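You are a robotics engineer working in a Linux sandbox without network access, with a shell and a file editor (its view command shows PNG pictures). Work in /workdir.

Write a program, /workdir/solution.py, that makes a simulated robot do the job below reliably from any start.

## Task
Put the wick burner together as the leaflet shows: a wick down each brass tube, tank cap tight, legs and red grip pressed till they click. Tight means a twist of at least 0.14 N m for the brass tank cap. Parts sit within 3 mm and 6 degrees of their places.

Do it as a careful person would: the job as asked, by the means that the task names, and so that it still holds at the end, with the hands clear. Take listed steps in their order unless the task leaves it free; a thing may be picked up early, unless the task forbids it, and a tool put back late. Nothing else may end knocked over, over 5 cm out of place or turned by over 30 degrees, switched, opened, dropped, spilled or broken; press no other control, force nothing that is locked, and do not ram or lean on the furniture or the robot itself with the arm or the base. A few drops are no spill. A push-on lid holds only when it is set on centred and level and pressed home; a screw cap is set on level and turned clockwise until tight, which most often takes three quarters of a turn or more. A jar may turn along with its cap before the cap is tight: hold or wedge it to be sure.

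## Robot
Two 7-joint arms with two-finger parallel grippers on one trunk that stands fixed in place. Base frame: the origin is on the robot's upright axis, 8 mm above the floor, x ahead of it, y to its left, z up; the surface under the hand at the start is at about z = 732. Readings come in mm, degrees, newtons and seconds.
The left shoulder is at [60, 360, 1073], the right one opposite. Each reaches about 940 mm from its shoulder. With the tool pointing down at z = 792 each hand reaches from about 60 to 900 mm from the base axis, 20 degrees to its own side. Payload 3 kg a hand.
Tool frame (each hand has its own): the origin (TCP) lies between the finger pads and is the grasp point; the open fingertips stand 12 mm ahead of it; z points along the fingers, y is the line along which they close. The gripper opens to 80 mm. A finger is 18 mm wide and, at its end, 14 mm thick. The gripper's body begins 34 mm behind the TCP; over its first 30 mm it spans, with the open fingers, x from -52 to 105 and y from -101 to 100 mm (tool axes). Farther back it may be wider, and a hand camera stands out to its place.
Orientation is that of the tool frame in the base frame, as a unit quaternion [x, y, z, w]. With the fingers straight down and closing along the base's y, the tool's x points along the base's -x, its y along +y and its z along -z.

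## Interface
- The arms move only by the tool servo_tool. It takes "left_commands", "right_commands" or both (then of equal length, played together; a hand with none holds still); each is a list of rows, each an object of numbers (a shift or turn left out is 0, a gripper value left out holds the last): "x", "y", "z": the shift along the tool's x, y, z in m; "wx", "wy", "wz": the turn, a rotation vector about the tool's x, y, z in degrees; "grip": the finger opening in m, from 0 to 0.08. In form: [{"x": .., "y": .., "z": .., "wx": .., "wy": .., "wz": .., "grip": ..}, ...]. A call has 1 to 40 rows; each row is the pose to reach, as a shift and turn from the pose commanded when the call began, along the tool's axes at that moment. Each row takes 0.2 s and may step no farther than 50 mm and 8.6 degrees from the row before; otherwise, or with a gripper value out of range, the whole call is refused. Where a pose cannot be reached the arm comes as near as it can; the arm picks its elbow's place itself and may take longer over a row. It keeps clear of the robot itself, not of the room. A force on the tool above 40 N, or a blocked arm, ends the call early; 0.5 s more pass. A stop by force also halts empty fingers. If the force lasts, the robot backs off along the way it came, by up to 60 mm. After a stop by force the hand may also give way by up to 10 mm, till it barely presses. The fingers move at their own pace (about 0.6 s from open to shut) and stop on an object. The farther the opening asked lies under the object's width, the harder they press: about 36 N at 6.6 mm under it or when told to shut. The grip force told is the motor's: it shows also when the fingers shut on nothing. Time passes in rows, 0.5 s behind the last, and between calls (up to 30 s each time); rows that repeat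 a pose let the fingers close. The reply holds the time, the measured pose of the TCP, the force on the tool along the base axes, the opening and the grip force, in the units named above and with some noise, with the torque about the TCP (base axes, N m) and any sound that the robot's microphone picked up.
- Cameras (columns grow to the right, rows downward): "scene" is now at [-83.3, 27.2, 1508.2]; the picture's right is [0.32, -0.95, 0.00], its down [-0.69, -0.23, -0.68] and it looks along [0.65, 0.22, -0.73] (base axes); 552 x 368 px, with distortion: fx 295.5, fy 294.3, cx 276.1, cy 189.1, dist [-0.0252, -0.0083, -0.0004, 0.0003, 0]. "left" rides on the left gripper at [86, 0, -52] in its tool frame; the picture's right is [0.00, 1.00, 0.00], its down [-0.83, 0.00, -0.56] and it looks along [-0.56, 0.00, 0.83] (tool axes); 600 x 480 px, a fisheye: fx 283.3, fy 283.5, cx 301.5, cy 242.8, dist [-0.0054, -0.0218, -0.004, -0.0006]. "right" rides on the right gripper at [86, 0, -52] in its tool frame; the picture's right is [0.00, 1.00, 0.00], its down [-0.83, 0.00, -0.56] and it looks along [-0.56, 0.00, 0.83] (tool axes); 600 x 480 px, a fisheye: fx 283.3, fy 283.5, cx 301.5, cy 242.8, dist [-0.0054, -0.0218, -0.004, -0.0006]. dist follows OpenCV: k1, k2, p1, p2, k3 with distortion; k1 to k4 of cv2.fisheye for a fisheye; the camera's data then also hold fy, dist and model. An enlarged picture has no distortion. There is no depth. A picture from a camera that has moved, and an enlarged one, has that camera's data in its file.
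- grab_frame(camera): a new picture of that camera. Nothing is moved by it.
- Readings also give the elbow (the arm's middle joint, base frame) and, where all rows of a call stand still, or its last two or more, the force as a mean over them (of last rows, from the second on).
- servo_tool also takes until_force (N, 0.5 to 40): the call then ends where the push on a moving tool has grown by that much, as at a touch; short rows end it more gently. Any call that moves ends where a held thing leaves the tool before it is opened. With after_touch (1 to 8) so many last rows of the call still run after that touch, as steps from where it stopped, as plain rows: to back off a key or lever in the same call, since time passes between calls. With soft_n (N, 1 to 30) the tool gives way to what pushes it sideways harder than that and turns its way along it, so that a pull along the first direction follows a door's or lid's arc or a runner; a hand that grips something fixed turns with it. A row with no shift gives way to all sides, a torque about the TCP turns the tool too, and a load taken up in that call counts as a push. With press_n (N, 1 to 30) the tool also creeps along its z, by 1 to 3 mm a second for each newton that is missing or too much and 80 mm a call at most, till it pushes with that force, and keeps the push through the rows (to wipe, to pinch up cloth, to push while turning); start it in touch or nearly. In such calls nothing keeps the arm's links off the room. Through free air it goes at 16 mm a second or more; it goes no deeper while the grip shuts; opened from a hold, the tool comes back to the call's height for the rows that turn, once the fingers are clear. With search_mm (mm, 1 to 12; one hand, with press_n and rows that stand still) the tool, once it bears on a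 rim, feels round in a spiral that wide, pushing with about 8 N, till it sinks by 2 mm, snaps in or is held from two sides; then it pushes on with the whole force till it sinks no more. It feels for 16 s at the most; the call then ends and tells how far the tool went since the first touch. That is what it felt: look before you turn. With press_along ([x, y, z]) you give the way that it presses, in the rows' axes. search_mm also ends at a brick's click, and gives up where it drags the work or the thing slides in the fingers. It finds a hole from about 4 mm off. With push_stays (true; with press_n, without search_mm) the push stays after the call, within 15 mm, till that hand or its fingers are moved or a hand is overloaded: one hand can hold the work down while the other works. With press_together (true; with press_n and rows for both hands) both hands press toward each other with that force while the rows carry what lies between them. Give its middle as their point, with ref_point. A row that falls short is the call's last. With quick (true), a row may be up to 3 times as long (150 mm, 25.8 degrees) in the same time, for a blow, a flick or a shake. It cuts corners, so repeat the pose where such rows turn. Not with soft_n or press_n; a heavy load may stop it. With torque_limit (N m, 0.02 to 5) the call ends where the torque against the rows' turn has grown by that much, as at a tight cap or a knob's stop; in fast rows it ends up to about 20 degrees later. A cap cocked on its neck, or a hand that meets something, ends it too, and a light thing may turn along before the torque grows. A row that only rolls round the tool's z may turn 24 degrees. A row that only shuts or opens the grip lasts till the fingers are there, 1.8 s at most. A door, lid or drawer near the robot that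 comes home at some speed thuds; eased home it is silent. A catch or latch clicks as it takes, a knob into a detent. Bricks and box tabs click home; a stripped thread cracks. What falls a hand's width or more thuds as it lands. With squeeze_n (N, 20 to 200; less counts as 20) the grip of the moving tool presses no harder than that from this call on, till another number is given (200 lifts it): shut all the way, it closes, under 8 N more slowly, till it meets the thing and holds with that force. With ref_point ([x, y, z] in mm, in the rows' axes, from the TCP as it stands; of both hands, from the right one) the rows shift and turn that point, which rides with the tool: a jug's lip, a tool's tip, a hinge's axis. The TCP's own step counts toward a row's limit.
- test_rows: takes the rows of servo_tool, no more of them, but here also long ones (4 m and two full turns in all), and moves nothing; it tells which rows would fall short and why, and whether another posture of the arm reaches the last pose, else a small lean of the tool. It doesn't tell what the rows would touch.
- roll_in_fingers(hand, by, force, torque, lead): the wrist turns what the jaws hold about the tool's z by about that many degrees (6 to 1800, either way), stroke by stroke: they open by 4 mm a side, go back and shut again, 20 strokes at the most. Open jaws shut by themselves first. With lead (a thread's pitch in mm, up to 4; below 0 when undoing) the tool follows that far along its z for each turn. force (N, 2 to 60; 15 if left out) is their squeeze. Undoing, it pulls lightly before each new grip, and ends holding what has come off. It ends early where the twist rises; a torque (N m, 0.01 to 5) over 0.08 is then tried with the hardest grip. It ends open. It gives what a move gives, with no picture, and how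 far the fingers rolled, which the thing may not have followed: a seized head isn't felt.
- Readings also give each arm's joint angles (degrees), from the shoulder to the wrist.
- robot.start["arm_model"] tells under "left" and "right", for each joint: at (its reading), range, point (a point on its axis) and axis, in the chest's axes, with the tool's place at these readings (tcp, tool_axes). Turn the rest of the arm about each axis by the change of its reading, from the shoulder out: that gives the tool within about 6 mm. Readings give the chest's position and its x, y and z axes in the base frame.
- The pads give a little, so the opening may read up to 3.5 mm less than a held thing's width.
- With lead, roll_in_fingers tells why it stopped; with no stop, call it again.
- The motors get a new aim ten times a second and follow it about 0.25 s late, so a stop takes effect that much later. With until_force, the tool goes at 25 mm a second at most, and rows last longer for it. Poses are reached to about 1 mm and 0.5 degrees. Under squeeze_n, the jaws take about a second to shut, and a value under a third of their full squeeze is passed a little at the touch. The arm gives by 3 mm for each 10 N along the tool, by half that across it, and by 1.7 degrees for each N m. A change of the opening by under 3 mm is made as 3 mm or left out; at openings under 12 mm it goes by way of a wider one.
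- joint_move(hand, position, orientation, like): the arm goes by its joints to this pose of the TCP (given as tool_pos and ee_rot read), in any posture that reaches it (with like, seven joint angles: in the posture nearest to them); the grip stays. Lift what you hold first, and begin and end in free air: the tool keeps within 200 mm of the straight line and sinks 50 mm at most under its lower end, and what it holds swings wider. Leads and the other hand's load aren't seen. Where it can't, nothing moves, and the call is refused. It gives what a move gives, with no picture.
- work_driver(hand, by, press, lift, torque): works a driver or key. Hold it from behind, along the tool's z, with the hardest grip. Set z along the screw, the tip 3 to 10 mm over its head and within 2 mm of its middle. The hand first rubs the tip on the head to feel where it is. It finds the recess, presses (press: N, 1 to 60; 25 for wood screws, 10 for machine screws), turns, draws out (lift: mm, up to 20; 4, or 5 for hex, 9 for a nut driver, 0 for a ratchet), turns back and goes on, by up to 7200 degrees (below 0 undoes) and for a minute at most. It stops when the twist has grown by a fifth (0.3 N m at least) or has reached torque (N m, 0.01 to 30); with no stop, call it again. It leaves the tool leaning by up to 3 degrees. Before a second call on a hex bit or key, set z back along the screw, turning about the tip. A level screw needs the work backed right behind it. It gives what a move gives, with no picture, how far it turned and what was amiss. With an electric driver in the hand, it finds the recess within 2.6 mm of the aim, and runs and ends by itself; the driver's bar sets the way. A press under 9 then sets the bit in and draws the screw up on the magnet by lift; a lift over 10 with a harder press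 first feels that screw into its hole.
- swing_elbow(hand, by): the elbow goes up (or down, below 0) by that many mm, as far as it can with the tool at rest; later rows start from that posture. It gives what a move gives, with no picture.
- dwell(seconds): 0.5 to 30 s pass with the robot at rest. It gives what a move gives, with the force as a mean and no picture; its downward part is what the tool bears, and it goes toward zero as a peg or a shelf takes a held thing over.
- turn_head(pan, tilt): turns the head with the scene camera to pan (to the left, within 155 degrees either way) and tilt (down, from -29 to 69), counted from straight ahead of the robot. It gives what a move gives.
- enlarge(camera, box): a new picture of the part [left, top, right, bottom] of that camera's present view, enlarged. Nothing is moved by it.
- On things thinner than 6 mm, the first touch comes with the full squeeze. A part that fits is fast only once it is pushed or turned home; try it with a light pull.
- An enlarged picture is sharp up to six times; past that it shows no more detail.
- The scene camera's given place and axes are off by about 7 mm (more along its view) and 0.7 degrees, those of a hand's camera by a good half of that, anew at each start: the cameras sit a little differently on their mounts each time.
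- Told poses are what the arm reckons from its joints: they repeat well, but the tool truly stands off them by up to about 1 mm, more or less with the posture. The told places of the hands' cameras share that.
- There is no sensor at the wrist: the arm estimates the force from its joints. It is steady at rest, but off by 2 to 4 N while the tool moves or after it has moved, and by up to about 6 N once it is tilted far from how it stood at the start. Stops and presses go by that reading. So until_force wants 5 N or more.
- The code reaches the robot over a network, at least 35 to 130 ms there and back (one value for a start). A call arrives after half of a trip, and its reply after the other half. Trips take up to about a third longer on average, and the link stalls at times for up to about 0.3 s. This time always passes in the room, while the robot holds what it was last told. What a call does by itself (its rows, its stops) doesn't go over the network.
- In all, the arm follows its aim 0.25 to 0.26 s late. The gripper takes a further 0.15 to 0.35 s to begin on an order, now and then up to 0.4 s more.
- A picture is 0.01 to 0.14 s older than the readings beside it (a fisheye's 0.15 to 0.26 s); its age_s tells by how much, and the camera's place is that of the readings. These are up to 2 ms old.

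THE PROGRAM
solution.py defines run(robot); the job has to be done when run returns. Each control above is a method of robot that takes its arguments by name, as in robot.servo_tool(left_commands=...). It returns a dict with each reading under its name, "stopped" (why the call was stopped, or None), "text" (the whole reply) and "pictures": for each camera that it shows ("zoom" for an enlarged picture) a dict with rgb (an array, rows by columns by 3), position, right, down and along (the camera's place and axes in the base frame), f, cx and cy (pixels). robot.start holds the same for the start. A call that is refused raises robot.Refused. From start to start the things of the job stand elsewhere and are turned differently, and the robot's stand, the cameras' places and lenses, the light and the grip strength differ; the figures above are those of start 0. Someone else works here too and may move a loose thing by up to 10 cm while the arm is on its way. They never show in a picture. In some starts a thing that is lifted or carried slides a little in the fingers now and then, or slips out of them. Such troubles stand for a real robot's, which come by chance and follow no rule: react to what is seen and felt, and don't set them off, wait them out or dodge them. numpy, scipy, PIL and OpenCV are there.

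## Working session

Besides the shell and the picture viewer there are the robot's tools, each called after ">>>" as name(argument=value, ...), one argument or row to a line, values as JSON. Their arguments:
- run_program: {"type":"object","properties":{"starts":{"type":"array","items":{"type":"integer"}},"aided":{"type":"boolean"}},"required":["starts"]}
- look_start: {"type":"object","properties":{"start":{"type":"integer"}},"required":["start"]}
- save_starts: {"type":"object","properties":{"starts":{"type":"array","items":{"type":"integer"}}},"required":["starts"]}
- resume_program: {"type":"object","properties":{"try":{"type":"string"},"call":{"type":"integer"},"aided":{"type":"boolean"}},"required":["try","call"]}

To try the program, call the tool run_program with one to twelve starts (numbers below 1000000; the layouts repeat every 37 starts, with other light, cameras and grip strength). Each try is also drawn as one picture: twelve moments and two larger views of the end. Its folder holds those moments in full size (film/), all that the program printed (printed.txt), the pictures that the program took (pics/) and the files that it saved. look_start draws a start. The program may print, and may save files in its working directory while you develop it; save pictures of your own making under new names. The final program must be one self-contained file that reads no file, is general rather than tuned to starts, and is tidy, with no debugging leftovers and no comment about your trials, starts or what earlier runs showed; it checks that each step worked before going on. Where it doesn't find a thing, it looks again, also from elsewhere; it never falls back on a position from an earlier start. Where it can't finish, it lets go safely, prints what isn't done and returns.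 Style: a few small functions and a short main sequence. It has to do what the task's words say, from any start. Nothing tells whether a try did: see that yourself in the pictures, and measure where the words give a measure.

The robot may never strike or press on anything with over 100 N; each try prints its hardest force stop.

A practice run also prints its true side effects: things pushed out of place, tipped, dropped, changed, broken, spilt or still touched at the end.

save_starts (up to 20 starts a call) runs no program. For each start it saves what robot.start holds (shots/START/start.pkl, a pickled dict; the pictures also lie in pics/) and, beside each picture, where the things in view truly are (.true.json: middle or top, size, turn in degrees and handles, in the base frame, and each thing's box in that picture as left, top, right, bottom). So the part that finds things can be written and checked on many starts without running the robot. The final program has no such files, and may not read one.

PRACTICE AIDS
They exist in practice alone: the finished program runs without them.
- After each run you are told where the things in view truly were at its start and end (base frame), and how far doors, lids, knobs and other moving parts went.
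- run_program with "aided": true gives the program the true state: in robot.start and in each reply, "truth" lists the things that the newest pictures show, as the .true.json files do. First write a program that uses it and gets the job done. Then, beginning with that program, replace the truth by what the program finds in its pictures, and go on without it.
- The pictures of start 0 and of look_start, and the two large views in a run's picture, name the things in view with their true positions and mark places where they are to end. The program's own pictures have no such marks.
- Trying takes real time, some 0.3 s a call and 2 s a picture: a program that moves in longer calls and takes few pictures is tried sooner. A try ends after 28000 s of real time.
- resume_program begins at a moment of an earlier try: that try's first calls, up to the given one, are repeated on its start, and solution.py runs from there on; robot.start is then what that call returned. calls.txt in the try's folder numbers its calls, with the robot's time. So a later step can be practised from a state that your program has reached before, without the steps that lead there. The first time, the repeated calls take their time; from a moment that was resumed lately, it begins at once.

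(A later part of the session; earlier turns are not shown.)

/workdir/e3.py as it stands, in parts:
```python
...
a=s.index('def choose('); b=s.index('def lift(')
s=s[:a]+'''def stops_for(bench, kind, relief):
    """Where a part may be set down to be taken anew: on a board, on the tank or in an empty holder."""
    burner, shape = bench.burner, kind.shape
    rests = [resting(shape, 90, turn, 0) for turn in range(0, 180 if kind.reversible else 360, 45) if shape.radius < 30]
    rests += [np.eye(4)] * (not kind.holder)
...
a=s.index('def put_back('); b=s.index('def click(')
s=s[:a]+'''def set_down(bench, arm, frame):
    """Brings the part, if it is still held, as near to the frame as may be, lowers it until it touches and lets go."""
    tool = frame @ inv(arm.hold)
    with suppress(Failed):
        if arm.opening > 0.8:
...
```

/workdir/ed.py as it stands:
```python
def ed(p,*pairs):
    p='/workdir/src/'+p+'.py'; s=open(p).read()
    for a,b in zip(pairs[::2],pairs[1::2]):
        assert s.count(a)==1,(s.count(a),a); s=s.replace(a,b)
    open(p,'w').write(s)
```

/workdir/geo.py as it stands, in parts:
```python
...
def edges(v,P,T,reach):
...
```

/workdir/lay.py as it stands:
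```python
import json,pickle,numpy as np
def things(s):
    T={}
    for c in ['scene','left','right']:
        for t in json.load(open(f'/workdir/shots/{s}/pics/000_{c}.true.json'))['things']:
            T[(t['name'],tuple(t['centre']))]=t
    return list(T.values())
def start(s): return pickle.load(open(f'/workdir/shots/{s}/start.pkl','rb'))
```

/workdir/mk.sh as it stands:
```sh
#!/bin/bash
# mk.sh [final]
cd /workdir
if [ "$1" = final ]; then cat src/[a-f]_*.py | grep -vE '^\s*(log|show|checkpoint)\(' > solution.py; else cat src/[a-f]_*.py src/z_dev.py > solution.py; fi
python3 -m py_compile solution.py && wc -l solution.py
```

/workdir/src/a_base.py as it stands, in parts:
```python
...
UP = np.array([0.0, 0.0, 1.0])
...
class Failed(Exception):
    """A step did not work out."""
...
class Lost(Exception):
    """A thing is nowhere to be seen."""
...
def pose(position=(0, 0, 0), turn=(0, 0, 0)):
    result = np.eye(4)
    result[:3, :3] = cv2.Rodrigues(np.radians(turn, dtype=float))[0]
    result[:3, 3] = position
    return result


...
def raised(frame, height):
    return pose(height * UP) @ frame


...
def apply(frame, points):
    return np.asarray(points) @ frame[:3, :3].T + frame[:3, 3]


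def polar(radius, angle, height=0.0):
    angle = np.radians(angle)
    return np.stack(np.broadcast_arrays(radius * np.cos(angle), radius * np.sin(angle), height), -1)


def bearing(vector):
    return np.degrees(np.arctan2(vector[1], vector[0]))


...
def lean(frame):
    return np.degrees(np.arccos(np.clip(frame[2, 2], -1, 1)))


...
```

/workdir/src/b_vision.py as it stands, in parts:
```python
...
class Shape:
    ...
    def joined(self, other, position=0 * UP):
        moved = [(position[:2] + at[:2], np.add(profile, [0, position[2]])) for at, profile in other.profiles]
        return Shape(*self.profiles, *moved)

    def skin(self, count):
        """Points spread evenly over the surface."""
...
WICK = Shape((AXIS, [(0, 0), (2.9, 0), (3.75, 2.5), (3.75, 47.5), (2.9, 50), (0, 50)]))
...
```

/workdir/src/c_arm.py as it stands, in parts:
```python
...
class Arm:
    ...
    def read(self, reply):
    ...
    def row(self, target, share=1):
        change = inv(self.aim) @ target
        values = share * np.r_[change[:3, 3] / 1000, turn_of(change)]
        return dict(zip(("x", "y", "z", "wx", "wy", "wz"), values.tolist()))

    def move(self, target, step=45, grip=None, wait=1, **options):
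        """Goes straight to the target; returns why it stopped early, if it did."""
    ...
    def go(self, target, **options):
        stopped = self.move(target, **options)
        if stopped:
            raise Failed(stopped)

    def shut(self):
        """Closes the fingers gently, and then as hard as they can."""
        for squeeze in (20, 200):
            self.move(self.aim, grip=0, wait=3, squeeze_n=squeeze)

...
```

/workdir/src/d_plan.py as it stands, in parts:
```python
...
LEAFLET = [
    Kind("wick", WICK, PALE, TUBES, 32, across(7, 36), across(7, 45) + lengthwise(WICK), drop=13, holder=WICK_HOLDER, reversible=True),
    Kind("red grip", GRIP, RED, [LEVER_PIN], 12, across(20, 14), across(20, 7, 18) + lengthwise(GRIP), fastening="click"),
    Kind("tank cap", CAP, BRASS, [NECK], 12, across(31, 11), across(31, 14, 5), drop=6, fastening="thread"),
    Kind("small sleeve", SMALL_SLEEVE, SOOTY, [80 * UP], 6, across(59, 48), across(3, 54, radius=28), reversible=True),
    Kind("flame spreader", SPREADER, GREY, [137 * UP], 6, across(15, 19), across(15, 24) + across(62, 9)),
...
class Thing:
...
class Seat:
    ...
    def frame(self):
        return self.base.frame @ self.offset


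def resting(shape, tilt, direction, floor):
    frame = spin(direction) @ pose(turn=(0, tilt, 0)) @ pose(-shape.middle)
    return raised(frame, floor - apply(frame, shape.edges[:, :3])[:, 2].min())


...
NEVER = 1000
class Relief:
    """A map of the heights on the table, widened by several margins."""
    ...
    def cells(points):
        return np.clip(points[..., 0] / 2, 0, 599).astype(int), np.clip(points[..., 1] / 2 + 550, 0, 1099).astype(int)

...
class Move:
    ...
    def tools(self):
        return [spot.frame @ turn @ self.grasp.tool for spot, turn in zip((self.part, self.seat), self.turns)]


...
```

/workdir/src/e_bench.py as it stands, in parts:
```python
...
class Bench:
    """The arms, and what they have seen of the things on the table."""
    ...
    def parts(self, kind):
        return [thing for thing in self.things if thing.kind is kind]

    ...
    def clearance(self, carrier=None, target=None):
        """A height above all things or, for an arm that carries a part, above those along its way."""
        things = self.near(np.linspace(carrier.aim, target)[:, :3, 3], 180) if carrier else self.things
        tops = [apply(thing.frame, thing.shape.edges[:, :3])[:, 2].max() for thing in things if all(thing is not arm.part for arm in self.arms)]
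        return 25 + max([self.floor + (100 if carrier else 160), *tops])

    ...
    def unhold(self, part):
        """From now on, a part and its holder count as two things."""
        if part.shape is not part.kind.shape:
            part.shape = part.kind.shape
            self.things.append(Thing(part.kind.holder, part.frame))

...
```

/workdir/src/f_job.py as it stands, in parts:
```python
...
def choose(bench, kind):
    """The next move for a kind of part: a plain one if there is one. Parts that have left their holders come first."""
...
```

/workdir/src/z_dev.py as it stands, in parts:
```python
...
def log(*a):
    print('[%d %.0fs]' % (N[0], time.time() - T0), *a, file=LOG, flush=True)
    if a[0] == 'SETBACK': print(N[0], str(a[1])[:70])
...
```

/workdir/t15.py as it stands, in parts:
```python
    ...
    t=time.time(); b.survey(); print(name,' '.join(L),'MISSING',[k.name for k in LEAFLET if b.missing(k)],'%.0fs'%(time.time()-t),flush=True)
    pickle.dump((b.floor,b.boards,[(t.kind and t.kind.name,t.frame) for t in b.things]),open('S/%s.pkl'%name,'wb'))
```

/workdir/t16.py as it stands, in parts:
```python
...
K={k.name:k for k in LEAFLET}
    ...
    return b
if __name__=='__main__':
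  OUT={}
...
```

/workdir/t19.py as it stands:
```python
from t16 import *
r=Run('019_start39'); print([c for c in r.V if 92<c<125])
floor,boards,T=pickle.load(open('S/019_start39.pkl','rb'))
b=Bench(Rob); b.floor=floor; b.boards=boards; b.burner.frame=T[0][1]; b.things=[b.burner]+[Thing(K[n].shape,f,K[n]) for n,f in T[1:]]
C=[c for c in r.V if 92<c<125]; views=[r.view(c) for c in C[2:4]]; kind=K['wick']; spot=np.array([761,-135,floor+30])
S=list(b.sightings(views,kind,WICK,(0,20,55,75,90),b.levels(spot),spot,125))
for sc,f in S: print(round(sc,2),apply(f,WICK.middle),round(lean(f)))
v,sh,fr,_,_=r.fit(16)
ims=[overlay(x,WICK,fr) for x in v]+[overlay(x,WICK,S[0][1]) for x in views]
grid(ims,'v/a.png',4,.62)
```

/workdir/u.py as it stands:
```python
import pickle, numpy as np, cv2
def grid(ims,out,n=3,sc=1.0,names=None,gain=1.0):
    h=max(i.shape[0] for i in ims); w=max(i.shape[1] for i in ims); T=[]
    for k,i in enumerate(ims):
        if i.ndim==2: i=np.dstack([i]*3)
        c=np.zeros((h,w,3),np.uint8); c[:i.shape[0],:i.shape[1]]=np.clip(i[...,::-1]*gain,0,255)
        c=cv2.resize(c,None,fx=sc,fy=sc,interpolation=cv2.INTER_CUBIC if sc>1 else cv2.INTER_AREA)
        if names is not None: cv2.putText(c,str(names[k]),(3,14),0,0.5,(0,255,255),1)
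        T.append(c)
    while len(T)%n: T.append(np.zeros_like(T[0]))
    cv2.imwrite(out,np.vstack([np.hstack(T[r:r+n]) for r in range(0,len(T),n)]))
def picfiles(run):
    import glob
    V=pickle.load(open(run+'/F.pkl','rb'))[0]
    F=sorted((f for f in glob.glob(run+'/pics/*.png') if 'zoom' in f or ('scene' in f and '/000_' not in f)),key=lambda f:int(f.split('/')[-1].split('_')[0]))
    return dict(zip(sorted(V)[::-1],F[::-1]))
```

View /workdir/v/a.png

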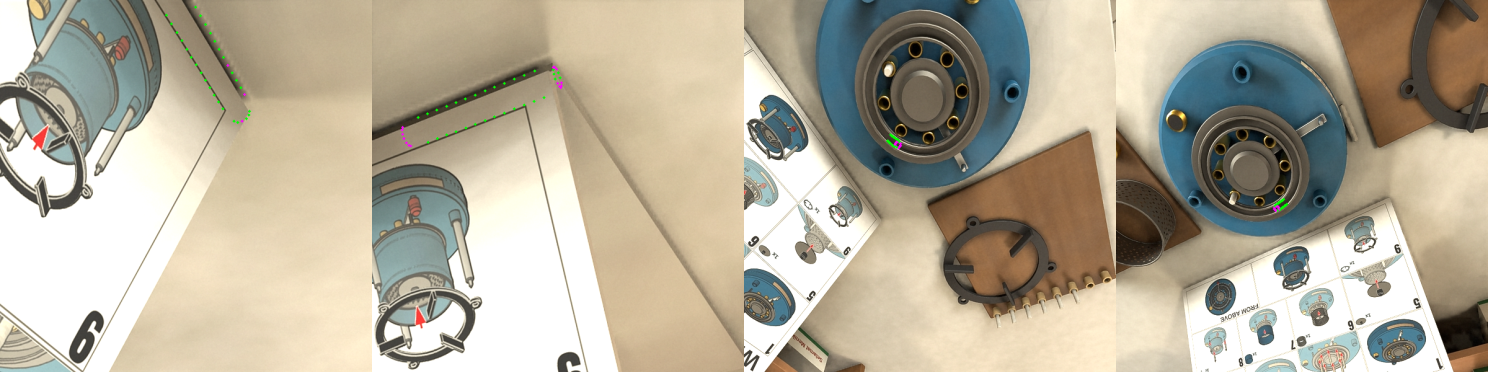

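```bash
cd /workdir
cat > t20.py <<'EOF'
# offline planner: whole job, strays, moved parts
from t16 import *
import rv
L=[]
rv.log=lambda *a: L.append('%s %s %s%s%s'%(a[3][4:],a[4][0],a[7],' '+a[5] if not a[5].endswith('k0') else '',' ->'+a[8][5:] if a[8] else ''))
rv.feasible=lambda b,m: True
def load(name):
    floor,boards,T=pickle.load(open('S/%s.pkl'%name,'rb'))
    b=Bench(Rob); b.floor=floor; b.boards=boards; b.burner.frame=T[0][1]
    b.things=[b.burner]+[Thing(K[n].shape.joined(K[n].holder) if K[n].holder else K[n].shape,f,K[n]) for n,f in T[1:]]
    return b
def seat_it(b,part,seat):
    b.unhold(part); b.seats[part.kind].remove(seat); b.things.remove(part); b.burner.shape=b.burner.shape.joined(part.shape,seat.offset[:3,3])
def one(b,kind):
    del L[:]
    for n in range(5):
        try: m=choose(b,kind)
        except Failed: return 'FAIL '+'; '.join(L)
        b.unhold(m.part); m.part.frame=m.seat.frame
        if m.seat in b.seats[kind]: seat_it(b,m.part,m.seat); return '; '.join(L)
    return 'LOOP '+'; '.join(L)
def upto(b,kind):
    for k in LEAFLET[:LEAFLET.index(kind)]:
        for p,s in zip(b.parts(k),list(b.seats[k])): seat_it(b,p,s)
NAMES=[f[2:-4] for f in sorted(glob.glob('S/0*.pkl'))]
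if __name__=='__main__':
  for name in NAMES[int(sys.argv[1])::2]:
    b=load(name); t=time.time(); out=[]
    for k in LEAFLET:
        o=[one(b,k) for _ in k.places]
        if k.name not in('red grip',): o=[x if 'FAIL' in x or '>' in x or 'weak' in x else x.split()[0] for x in o]
        out.append(k.name[:4]+' '+' '.join(o[:3] if 'FAIL' not in ''.join(o) else o))
    print(name[9:],'|'.join(out),'%.0fs'%(time.time()-t),flush=True)
EOF
export OMP_NUM_THREADS=1 OPENBLAS_NUM_THREADS=1; (timeout 550 python3 t20.py 0 > o1.txt 2>&1 & timeout 550 python3 t20.py 1 > o2.txt 2>&1; wait); cat o1.txt o2.txt
```

```text
39 wick 5+2 6+1 7+2|red  4+2 r [0, 0]|tank 11+4|smal 5+2|flam 5+1|larg 4+13|jack 4+1|leg 5+7 5+1 5+1|pan  9+1 4s
48 wick 5+1 6+1 6+2|red  4+1 r [-10, -10]|tank 19+2|smal 5+1|flam 4+1|larg 5+13|jack 5+1|leg 5+4 5+1 5+1|pan  6+1 4s
55 wick 4+1 4+1 5+1|red  8+2 r [0, 0]|tank 12+1|smal 5+1|flam 4+0|larg 4+13|jack 4+0|leg 5+2 5+1 5+0|pan  3+1 4s
61 wick 5+1 5+1 5+1|red  19+7 r [1, 0] w20 weak10 ->[-233.  -74.   20.] lean 90; 7+15 l [-20, 70]|tank 5+1|smal 5+0|flam 5+1|larg 4+13|jack 4+0|leg 5+1 5+1 5+0|pan  4+1 11s
68 wick 5+2 6+2 7+3|red  5+1 r [-10, -10]|tank 8+10|smal 5+1|flam 4+1|larg 5+14|jack 6+1|leg 9+11 6+2 6+1|pan  5+2 3s
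1 wick 5+1 5+1 5+1|red  4+2 r [0, 0]|tank 9+2|smal 5+1|flam 5+0|larg 4+13|jack 4+1|leg 5+3 5+1 5+1|pan  5+1 4s
5 wick 5+1 6+1 4+4|red  5+1 r [0, 0]|tank 12+2|smal 5+1|flam 4+1|larg 5+13|jack 5+1|leg 5+5 5+1 5+1|pan  4+2 4s
43 wick 4+1 4+1 5+1|red  5+27 r [2, 90]|tank 5+2|smal 5+0|flam 5+0|larg 4+13|jack 4+0|leg 5+2 5+1 5+1|pan  4+1 4s
49 wick 5+2 6+1 7+2|red  4+2 r [-1, 0]|tank 7+5|smal 4+2|flam 4+1|larg 4+13|jack 5+1|leg 5+8 5+1 5+1|pan  5+2 4s
56 wick 4+4 4+4 4+3|red  16+15 r [-19, 70]|tank 11+3|smal 6+1|flam 4+1|larg 5+13|jack 5+1|leg 7+8 5+1 6+1|pan  4+2 4s
64 wick 5+2 6+2 7+2|red  4+23 r [-6, 80]|tank 12+9|smal 5+1|flam 4+1|larg 5+14|jack 6+1|leg 6+12 6+1 6+1|pan  5+2 3s
74 wick 4+1 4+1 4+1|red  4+1 r [-10, -10]|tank 20+1|smal 6+1|flam 5+1|larg 5+13|jack 19+8|leg 9+6 6+3 7+2|pan  2+1 4s
3 wick 4+3 4+2 4+2|red  4+2 r [0, 0]|tank 7+4|smal 6+1|flam 5+1|larg 4+14|jack 4+1|leg 6+10 5+3 5+1|pan  5+1 4s
8 wick 4+1 5+1 5+1|red  6+2 r [1, 0]|tank 11+2|smal 4+1|flam 5+0|larg 4+13|jack 4+0|leg 5+2 5+1 5+1|pan  5+1 4s
```

```bash
cd /workdir && cat > t21.py <<'EOF'
from t20 import *
import copy
rng=np.random.default_rng(int(sys.argv[2]))
def settle(b,shape,frame,but):
    rel=Relief(b.floor,b.boards,[t for t in b.things if t is not but]); p=apply(frame,shape.skin(3000))
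    gap=p[:,2]-rel.heights[rel.cells(p)]-.5; f=raised(frame,-gap.min()); p=apply(f,shape.skin(3000)); gap-=gap.min()
    touch=p[gap<.7]; level=p[:,2].min()-b.floor
    return f if norm(touch[:,:2].mean(0)-p[:,:2].mean(0))<.25*shape.size and min(abs(level-l) for l in ((0,10,47) if shape is WICK else (0,10)))<1 and len(touch)>30 else None
t0=time.time()
while time.time()-t0<480:
    name=rng.choice(NAMES); b=load(name); t=time.time()
    if sys.argv[1]=='w':
        kind=K['wick']; n=rng.integers(8)
        for _ in range(n): one(b,kind)
        part=b.parts(kind)[0]; b.unhold(part); f=None; wall=rng.random()<.25
        while f is None:
            c=part.middle+(b.burner.middle-part.middle)*rng.random()+rng.normal(size=3)*40; d=rng.uniform(0,360)
            if wall: a=bearing(part.middle-b.burner.middle)+rng.uniform(-60,60); c=b.burner.middle+polar(rng.uniform(126,130),a); d=a+90
            f=settle(b,WICK,pose(c*[1,1,0])@resting(WICK,90,d,b.floor),part)
    else:
        kind=LEAFLET[rng.choice([1,1,2,2,3,4,4,4,5,6,8])]; upto(b,kind); part=b.parts(kind)[0]; f=None; n=round(lean(part.frame))
        if 5<n<60: part.frame=pose(part.frame[:3,3])
        for _ in range(60):
            if f is None: f=settle(b,kind.shape,pose(polar(rng.uniform(40,100),rng.uniform(0,360)))@part.frame,part)
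        if f is None: continue
    part.frame=f; rel=(part.middle-b.burner.frame[:3,3])
    print(name[9:],kind.name[:4],n,'R%.0f z%.0f'%(norm(rel[:2]),rel[2]),one(b,kind),'%.0fs'%(time.time()-t),flush=True)
EOF
export OMP_NUM_THREADS=1 OPENBLAS_NUM_THREADS=1; (timeout 570 python3 t21.py w 0 > o1.txt 2>&1 & timeout 570 python3 t21.py m 0 > o2.txt 2>&1; wait); wc -l o1.txt o2.txt; head -30 o1.txt | sed -E 's/ +/ /g; s/\.( |\])/\1/g'; grep "FAIL\|LOOP" o1.txt; grep "FAIL\|LOOP\|weak\|>" o2.txt
```

```text
   98 o1.txt
  662 o2.txt
  760 total
3 wick 5 R386 z14 15+26 l [30, -60] w7 weak4 5s
8 wick 5 R300 z14 21+15 r [-20, 70] 2s
49 wick 4 R246 z14 21+15 r [-20, 70] 2s
49 wick 2 R263 z14 21+15 r [-20, 70] 1s
39 wick 0 R330 z14 18+18 l [10, 10] w7 weak10 ->[ 125 -232 13] lean 90; 14+23 r [-10, 80] 5s
5 wick 5 R130 z4 30+15 l [30, 0] w50 weak6 ->[-215 43 13] lean 90; 16+23 r [-10, 80] 6s
48 wick 3 R148 z4 FAIL 5s
74 wick 7 R129 z4 FAIL 5s
49 wick 3 R130 z4 29+15 l [-20, 0] w50 weak6 ->[-183 -168 13] lean 90; 13+23 r [-10, 80] 6s
43 wick 4 R203 z14 17+25 r [-10, 80] w7 weak10 5s
8 wick 0 R384 z14 13+10 r [-20, 0] w50 weak10 ->[-270 -15 13] lean 90; 15+22 r [-10, 80] 4s
64 wick 7 R99 z51 25+16 l [-10, -10] w7 weak4 ->[-300 52 13] lean 90; 15+25 l [-10, 80] 6s
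3 wick 1 R172 z4 24+12 l [10, 0] w50 weak10 ->[-372 -18 13] lean 90; 52+27 l [0, 90] w7 weak10 7s
64 wick 6 R231 z14 26+23 r [-10, 80] 6s
64 wick 5 R129 z4 FAIL 6s
74 wick 5 R312 z14 22+27 l [30, -60] w7 weak4 4s
1 wick 4 R166 z4 FAIL 6s
74 wick 7 R279 z14 14+27 l [30, -60] w7 weak4 5s
5 wick 0 R196 z14 17+29 r [0, 90] w7 weak6 4s
55 wick 5 R105 z51 19+17 r [40, -50] w7 weak10 6s
1 wick 6 R115 z51 17+21 r [-10, 80] w7 weak6 6s
68 wick 7 R137 z4 FAIL 5s
5 wick 3 R138 z4 FAIL 5s
3 wick 3 R128 z4 25+21 l [-20, -10] w50 weak6 ->[-357 26 13] lean 90; 23+26 l [30, -60] w7 weak4 8s
74 wick 6 R165 z14 10+16 l [0, 10] w50 weak6 ->[-346 -62 13] lean 90; 19+18 l [40, -50] w7 weak10 8s
48 wick 3 R270 z14 19+21 r [-10, 80] w7 weak4 5s
56 wick 7 R402 z14 8+7 l [0, 0] w7 weak4 ->[-360 -133 13] lean 90; 14+23 r [-10, 80] 6s
56 wick 4 R403 z14 46+24 l [-10, 80] w7 weak10 5s
68 wick 1 R128 z4 FAIL 3s
74 wick 4 R110 z51 24+13 l [39, -50] 2s
48 wick 3 R148 z4 FAIL  5s
74 wick 7 R129 z4 FAIL  5s
64 wick 5 R129 z4 FAIL  6s
1 wick 4 R166 z4 FAIL  6s
68 wick 7 R137 z4 FAIL  5s
5 wick 3 R138 z4 FAIL  5s
68 wick 1 R128 z4 FAIL  3s
68 wick 7 R130 z4 FAIL  5s
49 wick 5 R137 z4 FAIL  7s
56 wick 4 R428 z14 FAIL  6s
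8 wick 1 R130 z4 FAIL  4s
64 wick 1 R129 z4 FAIL  4s
64 wick 4 R143 z4 FAIL  5s
1 wick 6 R130 z4 FAIL  6s
39 wick 6 R130 z4 FAIL  6s
64 wick 6 R144 z4 FAIL  6s
55 wick 6 R129 z4 FAIL  5s
61 wick 5 R128 z4 FAIL  6s
8 wick 7 R129 z4 FAIL  5s
8 wick 5 R406 z14 FAIL  5s
68 wick 6 R129 z4 FAIL  5s
68 wick 2 R128 z4 FAIL  3s
3 wick 3 R455 z4 FAIL  5s
8 wick 2 R139 z4 FAIL  4s
61 wick 5 R129 z4 FAIL  6s
43 tank 0 R143 z8 46+7 r [10, 10] w31 weak10 2s
55 tank 0 R187 z18 FAIL  3s
8 tank 1 R146 z8 52+7 r [9, 10] w31 weak10 3s
55 tank 0 R188 z18 FAIL  4s
74 smal 0 R364 z40 15+7 l [-30, -30] w59 weak4 2s
74 tank 0 R150 z8 FAIL  2s
39 flam 0 R313 z24 22+4 r [0, 0] w15 weak6 1s
48 flam 0 R278 z23 15+6 r [0, 0] w15 weak10 1s
48 tank 0 R270 z18 57+11 r [30, 30] w31 weak10 3s
39 tank 0 R148 z8 42+4 r [0, 0] w31 weak4 3s
48 tank 0 R215 z18 FAIL  3s
48 tank 0 R226 z18 FAIL  4s
5 flam 0 R271 z24 33+11 r [40, 40] w15 weak10 1s
56 smal 0 R284 z40 12+4 r [0, 0] w3 weak6 1s
56 smal 0 R384 z40 40+21 r [70, 70] w59 weak4 1s
8 smal 0 R345 z41 12+3 r [0, 0] w3 weak6 1s
55 tank 0 R187 z18 FAIL  3s
5 red  0 R150 z12 16+9 r [20, 20] w20 weak10 7s
8 flam 0 R295 z24 42+3 r [0, 0] w15 weak6 1s
55 tank 0 R188 z18 FAIL  3s
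68 tank 1 R228 z18 FAIL  2s
5 tank 1 R149 z18 61+8 r [9, 10] w31 weak10 3s
68 red  0 R137 z12 23+6 r [20, 20] w20 weak4 5s
56 tank 1 R147 z8 FAIL  3s
8 tank 1 R271 z18 FAIL  3s
5 tank 1 R199 z18 FAIL  3s
61 red  91 R225 z10 8+5 r [11, 10] w20 weak6 ->[-233.  -74.   20.] lean 90; 7+15 l [-20, 70] 7s
56 tank 1 R209 z18 FAIL  4s
74 tank 0 R227 z18 FAIL  2s
48 tank 0 R263 z18 54+11 r [-30, -30] w31 weak4 3s
1 tank 0 R153 z8 FAIL  3s
56 tank 1 R208 z18 FAIL  3s
5 tank 1 R261 z18 FAIL  3s
5 tank 1 R185 z18 FAIL  3s
74 tank 0 R233 z18 FAIL  3s
3 tank 0 R172 z18 52+9 r [10, 10] w31 weak10 2s
43 tank 0 R144 z8 52+7 r [10, 10] w31 weak10 3s
68 red  0 R177 z22 32+10 r [20, 20] w20 weak10 5s
74 jack 0 R421 z44 FAIL  2s
74 smal 0 R391 z40 22+15 r [60, 60] w59 weak4 2s
61 red  91 R180 z10 12+5 r [29, 30] ->[-247.  -65.   20.] lean 90; 6+15 l [-20, 70] 8s
49 flam 0 R311 z23 27+9 r [-30, -30] w15 weak10 2s
61 red  91 R160 z10 15+5 l [30, 0] w24 weak6 ->[-336.  -64.   20.] lean 90; 9+11 r [-30, 60] 7s
61 red  91 R196 z20 FAIL  7s
43 flam 0 R302 z24 54+6 r [0, 0] w15 weak10 1s
56 tank 1 R147 z8 FAIL  3s
3 tank 0 R154 z8 21+5 r [-10, -10] w31 weak4 2s
48 tank 0 R192 z18 FAIL  3s
43 tank 0 R146 z8 58+4 r [0, 0] w31 weak4 2s
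8 flam 0 R307 z24 47+7 r [-20, -20] w15 weak10 1s
56 tank 1 R228 z18 FAIL  3s
55 tank 0 R211 z18 FAIL  4s
1 tank 0 R216 z18 FAIL  3s
55 tank 0 R239 z18 FAIL  3s
8 tank 1 R191 z18 FAIL  2s
68 flam 0 R300 z23 24+7 r [0, 0] w15 weak10 1s
68 smal 0 R298 z40 13+4 r [0, 0] w3 weak6 1s
5 tank 1 R235 z18 FAIL  2s
3 tank 0 R279 z18 FAIL  2s
64 tank 1 R143 z8 FAIL  2s
8 smal 0 R348 z41 15+6 r [30, 30] w59 weak4 1s
74 tank 0 R150 z8 27+6 l [0, 0] w31 weak10 2s
74 tank 0 R251 z18 FAIL  2s
5 flam 0 R283 z24 30+9 r [40, 40] w15 weak6 1s
55 tank 0 R176 z18 FAIL  3s
8 red  1 R139 z12 38+6 r [31, 30] w20 weak4 5s
74 tank 0 R214 z18 FAIL  2s
68 smal 0 R298 z40 10+4 r [-10, -10] w3 weak6 1s
74 tank 0 R256 z18 FAIL  2s
55 smal 0 R268 z41 12+3 r [0, 0] w3 weak6 1s
74 jack 0 R436 z44 FAIL  2s
55 tank 0 R255 z18 FAIL  2s
1 tank 0 R146 z8 FAIL  3s
5 tank 1 R206 z18 FAIL  2s
68 tank 1 R254 z18 FAIL  2s
68 flam 0 R348 z23 40+15 r [50, 50] w15 weak10 1s
1 flam 0 R304 z24 14+6 r [0, 0] w15 weak10 1s
68 tank 1 R244 z18 FAIL  2s
48 red  0 R136 z12 FAIL  7s
56 flam 0 R277 z23 39+12 r [50, 50] w15 weak6 1s
43 red  88 R168 z10 22+21 r [-8, 80] w20 weak6 6s
74 jack 0 R437 z44 FAIL  2s
64 smal 0 R380 z41 25+14 r [60, 60] w59 weak4 2s
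1 tank 0 R212 z18 FAIL  3s
55 smal 0 R273 z41 12+3 r [0, 0] w3 weak6 1s
61 red  91 R154 z10 FAIL  7s
64 tank 1 R273 z18 FAIL  2s
68 tank 1 R239 z18 FAIL  2s
48 tank 0 R217 z18 FAIL  2s
43 flam 0 R326 z24 33+9 r [30, 30] w15 weak10 1s
56 tank 1 R140 z8 FAIL  3s
```

```bash
cd /workdir && python3 - <<'EOF'
from ed import ed
ed('d_plan','range(-180, 180, 10)) if','range(-180, 180, 5)) if','(body, 99, [0, NEVER, 0, 0, 0])','(body, 99, [NEVER, 0, 0, 0, 0])','[0, NEVER, 30, 4, 1]','[NEVER, 50, 30, 4, 1]')
EOF
sed -i 's/t0<480/t0<400/' t21.py
export OMP_NUM_THREADS=1 OPENBLAS_NUM_THREADS=1; (timeout 570 python3 t21.py w 0 > o1.txt 2>&1 & timeout 570 python3 t21.py w 1 > o2.txt 2>&1; wait); cat o1.txt o2.txt | awk '{r=substr($4,2)+0; z=$5; k=(z=="z4")?((r<131)?"wall":"table"):z; n[k]++; if($6=="FAIL"||$6=="LOOP") f[k]++} END{for(k in n) print k,n[k],f[k]}'; grep -h "FAIL\|LOOP" o1.txt o2.txt | awk '{printf "%s:%s ",$1,$4}'
cat > x3.py <<'EOF'

# EXPERIMENT: deliberate drops with the real recovery
DROP = {'wick': 4}
_place, rng = place, np.random.default_rng()
def place(bench, move):
    arm, name = move.arm, move.part.kind.name
    if DROP.get(name) and move.seat.base is bench.burner and DROP.get('last') != (name, len(bench.seats[move.part.kind])):
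        DROP[name] -= 1; DROP['last'] = (name, len(bench.seats[move.part.kind]))
        target = move.tools()[1]
        way = arm.way(arm.aim, target, bench.clearance(arm, target), apply(arm.hold, arm.part.shape.edges[:, :3]))
        a, b = way[0], way[0].copy(); b[:3, 3] += rng.uniform(0.02, 1) * (way[-1] - a)[:3, 3]
        arm.go(a); n = int(norm((b - a)[:3, 3]) / 20) + 2
        rows = [arm.row(b, (j + 1) / n) for j in range(n)]; rows[-2]['grip'] = min(80, arm.width + 12) / 1000
        arm.read(bench.robot.servo_tool(**{arm.name + '_commands': rows})); arm.aim = arm.tool
        arm.move(raised(arm.aim, 20)); arm.shut()
        raise Failed('DEV DROP')
    _place(bench, move)
_install2 = install
def install(bench, kind):
    if kind.name not in ('wick', 'red grip'): raise Lost('DEV END')
    try: _install2(bench, kind)
    except (Failed, Lost) as e: log('SETBACK', 'GAVE UP %s' % e)
WICKS = 8
EOF
./mk.sh
```

```text
table 12 8
wall 24 8
z14 50 2
z51 12 1
48:R148 74:R129 64:R129 1:R166 68:R137 5:R138 68:R128 68:R130 49:R137 56:R428 8:R100 3:R129 64:R128 39:R129 68:R280 39:R222 64:R150 39:R224 64:R128 1255 solution.py
```

```bash
cd /workdir
./mk.sh && cat x3.py >> solution.py && python3 -m py_compile solution.py
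```

```text
1255 solution.py
```

>>> run_program(
  starts=[43,61,56],
  aided=true,
)

```text
start 43: the program ran to its end; ended at 979 s after 508 calls; force stops 0; side effects: none; picture: runs/021_start43/film.png
truly, at the start (base frame, mm): wick burner tank middle [657.0, -345.0, 781.0], turned -98.0 degrees; cotton wick middle [601.0, 84.0, 772.0], turned -8.0 degrees; cotton wick middle [630.0, 79.0, 772.0], turned -8.0 degrees; cotton wick middle [660.0, 75.0, 772.0], turned -8.0 degrees; cotton wick middle [690.0, 71.0, 772.0], turned -8.0 degrees; cotton wick middle [719.0, 67.0, 772.0], turned -8.0 degrees; cotton wick middle [749.0, 62.0, 772.0], turned -8.0 degrees; cotton wick middle [779.0, 58.0, 772.0], turned -8.0 degrees; cotton wick middle [809.0, 54.0, 772.0], turned -8.0 degrees; small pierced sleeve middle [519.0, -653.0, 779.0], turned 149.0 degrees; large pierced sleeve middle [665.0, -573.0, 779.0], turned 172.0 degrees; burner jacket middle [643.0, -721.0, 791.0], turned 172.0 degrees; flame spreader middle [539.0, -571.0, 760.0], turned 172.0 degrees; pan ring middle [619.0, -89.0, 759.0], turned 86.0 degrees; burner leg middle [484.0, -755.0, 824.0], turned 172.0 degrees; burner leg middle [533.0, -762.0, 824.0], turned 172.0 degrees
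truly, at the end (base frame, mm): wick burner tank middle [656.0, -345.0, 781.0], turned -98.0 degrees; cotton wick middle [620.0, -324.0, 810.0], turned -84.0 degrees; cotton wick middle [667.0, -386.0, 810.0], turned -112.0 degrees; cotton wick middle [697.0, -335.0, 810.0], turned -32.0 degrees; cotton wick middle [615.0, -355.0, 810.0], turned -18.0 degrees; cotton wick middle [635.0, -382.0, 810.0], turned -35.0 degrees; cotton wick middle [645.0, -303.0, 810.0], turned -34.0 degrees; cotton wick middle [678.0, -308.0, 810.0], turned -55.0 degrees; cotton wick middle [694.0, -367.0, 810.0], turned 16.0 degrees; small pierced sleeve middle [519.0, -653.0, 779.0], turned 149.0 degrees; large pierced sleeve middle [665.0, -573.0, 779.0], turned 172.0 degrees; burner jacket middle [643.0, -721.0, 791.0], turned 172.0 degrees; flame spreader middle [539.0, -571.0, 760.0], turned 172.0 degrees; pan ring middle [619.0, -88.0, 759.0], turned 86.0 degrees; burner leg middle [484.0, -755.0, 824.0], turned 172.0 degrees; burner leg middle [533.0, -762.0, 824.0], turned 172.0 degrees
50 DEV DROP
67 the wick is not where it should be
82 the wick is not where it should be
139 DEV DROP
168 something is in the way at the wick
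187 something is in the way at the wick
254 DEV DROP
313 DEV DROP
Stopped: DEV END. Not done: tank cap, small sleeve, flame spreader, large sleeve, jacket, leg, pan ring.

start 61: the program ran to its end; ended at 1447 s after 1015 calls; force stops 0; side effects: none; picture: runs/021_start61/film.png
truly, at the start (base frame, mm): wick burner tank middle [627.0, -316.0, 778.0], turned -103.0 degrees; cotton wick middle [607.0, 122.0, 769.0], turned -13.0 degrees; cotton wick middle [636.0, 116.0, 769.0], turned -13.0 degrees; cotton wick middle [665.0, 109.0, 769.0], turned -13.0 degrees; cotton wick middle [694.0, 102.0, 769.0], turned -13.0 degrees; cotton wick middle [723.0, 95.0, 769.0], turned -13.0 degrees; cotton wick middle [753.0, 88.0, 769.0], turned -13.0 degrees; cotton wick middle [782.0, 81.0, 769.0], turned -13.0 degrees; cotton wick middle [811.0, 74.0, 769.0], turned -13.0 degrees; small pierced sleeve middle [473.0, -598.0, 776.0], turned 167.0 degrees; large pierced sleeve middle [610.0, -538.0, 776.0], turned 167.0 degrees; burner jacket middle [574.0, -684.0, 788.0], turned 167.0 degrees; flame spreader middle [485.0, -524.0, 758.0], turned 167.0 degrees; pan ring middle [735.0, -80.0, 756.0], turned -21.0 degrees; burner leg middle [413.0, -702.0, 822.0], turned 167.0 degrees; burner leg middle [461.0, -713.0, 822.0], turned 167.0 degrees
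truly, at the end (base frame, mm): wick burner tank middle [626.0, -316.0, 778.0], turned -103.0 degrees; cotton wick middle [601.0, -351.0, 807.0], turned -8.0 degrees; cotton wick middle [669.0, -309.0, 807.0], turned 39.0 degrees; cotton wick middle [591.0, -290.0, 807.0], turned -78.0 degrees; cotton wick middle [584.0, -323.0, 807.0], turned -27.0 degrees; cotton wick middle [723.0, 95.0, 769.0], turned -13.0 degrees; cotton wick middle [753.0, 88.0, 769.0], turned -13.0 degrees; cotton wick middle [782.0, 81.0, 769.0], turned -13.0 degrees; cotton wick middle [811.0, 74.0, 769.0], turned -13.0 degrees; small pierced sleeve middle [473.0, -598.0, 776.0], turned 167.0 degrees; large pierced sleeve middle [610.0, -538.0, 776.0], turned 167.0 degrees; burner jacket middle [574.0, -684.0, 788.0], turned 167.0 degrees; flame spreader middle [485.0, -524.0, 758.0], turned 167.0 degrees; pan ring middle [735.0, -80.0, 756.0], turned -21.0 degrees; burner leg middle [413.0, -702.0, 822.0], turned 167.0 degrees; burner leg middle [461.0, -713.0, 822.0], turned 167.0 degrees
56 DEV DROP
90 the wick is not in the fingers as it should be
116 something is in the way at the wick
145 something is in the way at the wick
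206 DEV DROP
226 something is in the way at the wick
307 something is in the way at the wick
335 something is in the way at the wick
442 there is no way to bring the wick to its place
526 there is no way to bring the wick to its place
592 there is no way to bring the wick to its place
658 there is no way to bring the wick to its place
727 something is in the way at the wick
850 DEV DROP
910 DEV DROP
949 GAVE UP DEV DROP
Stopped: DEV END. Not done: tank cap, small sleeve, flame spreader, large sleeve, jacket, leg, pan ring.

start 56: the program ran to its end; ended at 841 s after 436 calls; force stops 0; side effects: none; picture: runs/021_start56/film.png
truly, at the start (base frame, mm): wick burner tank middle [707.0, -70.0, 787.0], turned -79.0 degrees; cotton wick middle [498.0, 330.0, 778.0], turned 11.0 degrees; cotton wick middle [527.0, 336.0, 778.0], turned 11.0 degrees; cotton wick middle [557.0, 342.0, 778.0], turned 11.0 degrees; cotton wick middle [586.0, 348.0, 778.0], turned 11.0 degrees; cotton wick middle [615.0, 354.0, 778.0], turned 11.0 degrees; cotton wick middle [645.0, 359.0, 778.0], turned 11.0 degrees; cotton wick middle [674.0, 365.0, 778.0], turned 11.0 degrees; cotton wick middle [704.0, 371.0, 778.0], turned 11.0 degrees; small pierced sleeve middle [710.0, -382.0, 785.0], turned -166.0 degrees; large pierced sleeve middle [805.0, -266.0, 785.0], turned -166.0 degrees; burner jacket middle [839.0, -412.0, 797.0], turned -166.0 degrees; flame spreader middle [687.0, -310.0, 767.0], turned -166.0 degrees; pan ring middle [633.0, 188.0, 765.0], turned -169.0 degrees; burner leg middle [703.0, -502.0, 831.0], turned -166.0 degrees; burner leg middle [751.0, -490.0, 831.0], turned -166.0 degrees
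truly, at the end (base frame, mm): wick burner tank middle [707.0, -70.0, 787.0], turned -79.0 degrees; cotton wick middle [699.0, -112.0, 816.0], turned 41.0 degrees; cotton wick middle [743.0, -46.0, 816.0], turned -66.0 degrees; cotton wick middle [731.0, -106.0, 816.0], turned -65.0 degrees; cotton wick middle [749.0, -79.0, 816.0], turned 22.0 degrees; cotton wick middle [715.0, -29.0, 816.0], turned 35.0 degrees; cotton wick middle [665.0, -61.0, 816.0], turned 2.0 degrees; cotton wick middle [683.0, -34.0, 816.0], turned -50.0 degrees; cotton wick middle [672.0, -94.0, 816.0], turned -18.0 degrees; small pierced sleeve middle [710.0, -382.0, 785.0], turned -166.0 degrees; large pierced sleeve middle [805.0, -266.0, 785.0], turned -166.0 degrees; burner jacket middle [839.0, -412.0, 797.0], turned -166.0 degrees; flame spreader middle [687.0, -310.0, 767.0], turned -166.0 degrees; pan ring middle [633.0, 188.0, 765.0], turned -169.0 degrees; burner leg middle [703.0, -502.0, 831.0], turned -166.0 degrees; burner leg middle [751.0, -490.0, 831.0], turned -166.0 degrees
55 DEV DROP
115 DEV DROP
175 DEV DROP
235 DEV DROP
Stopped: DEV END. Not done: tank cap, small sleeve, flame spreader, large sleeve, jacket, leg, pan ring.
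```

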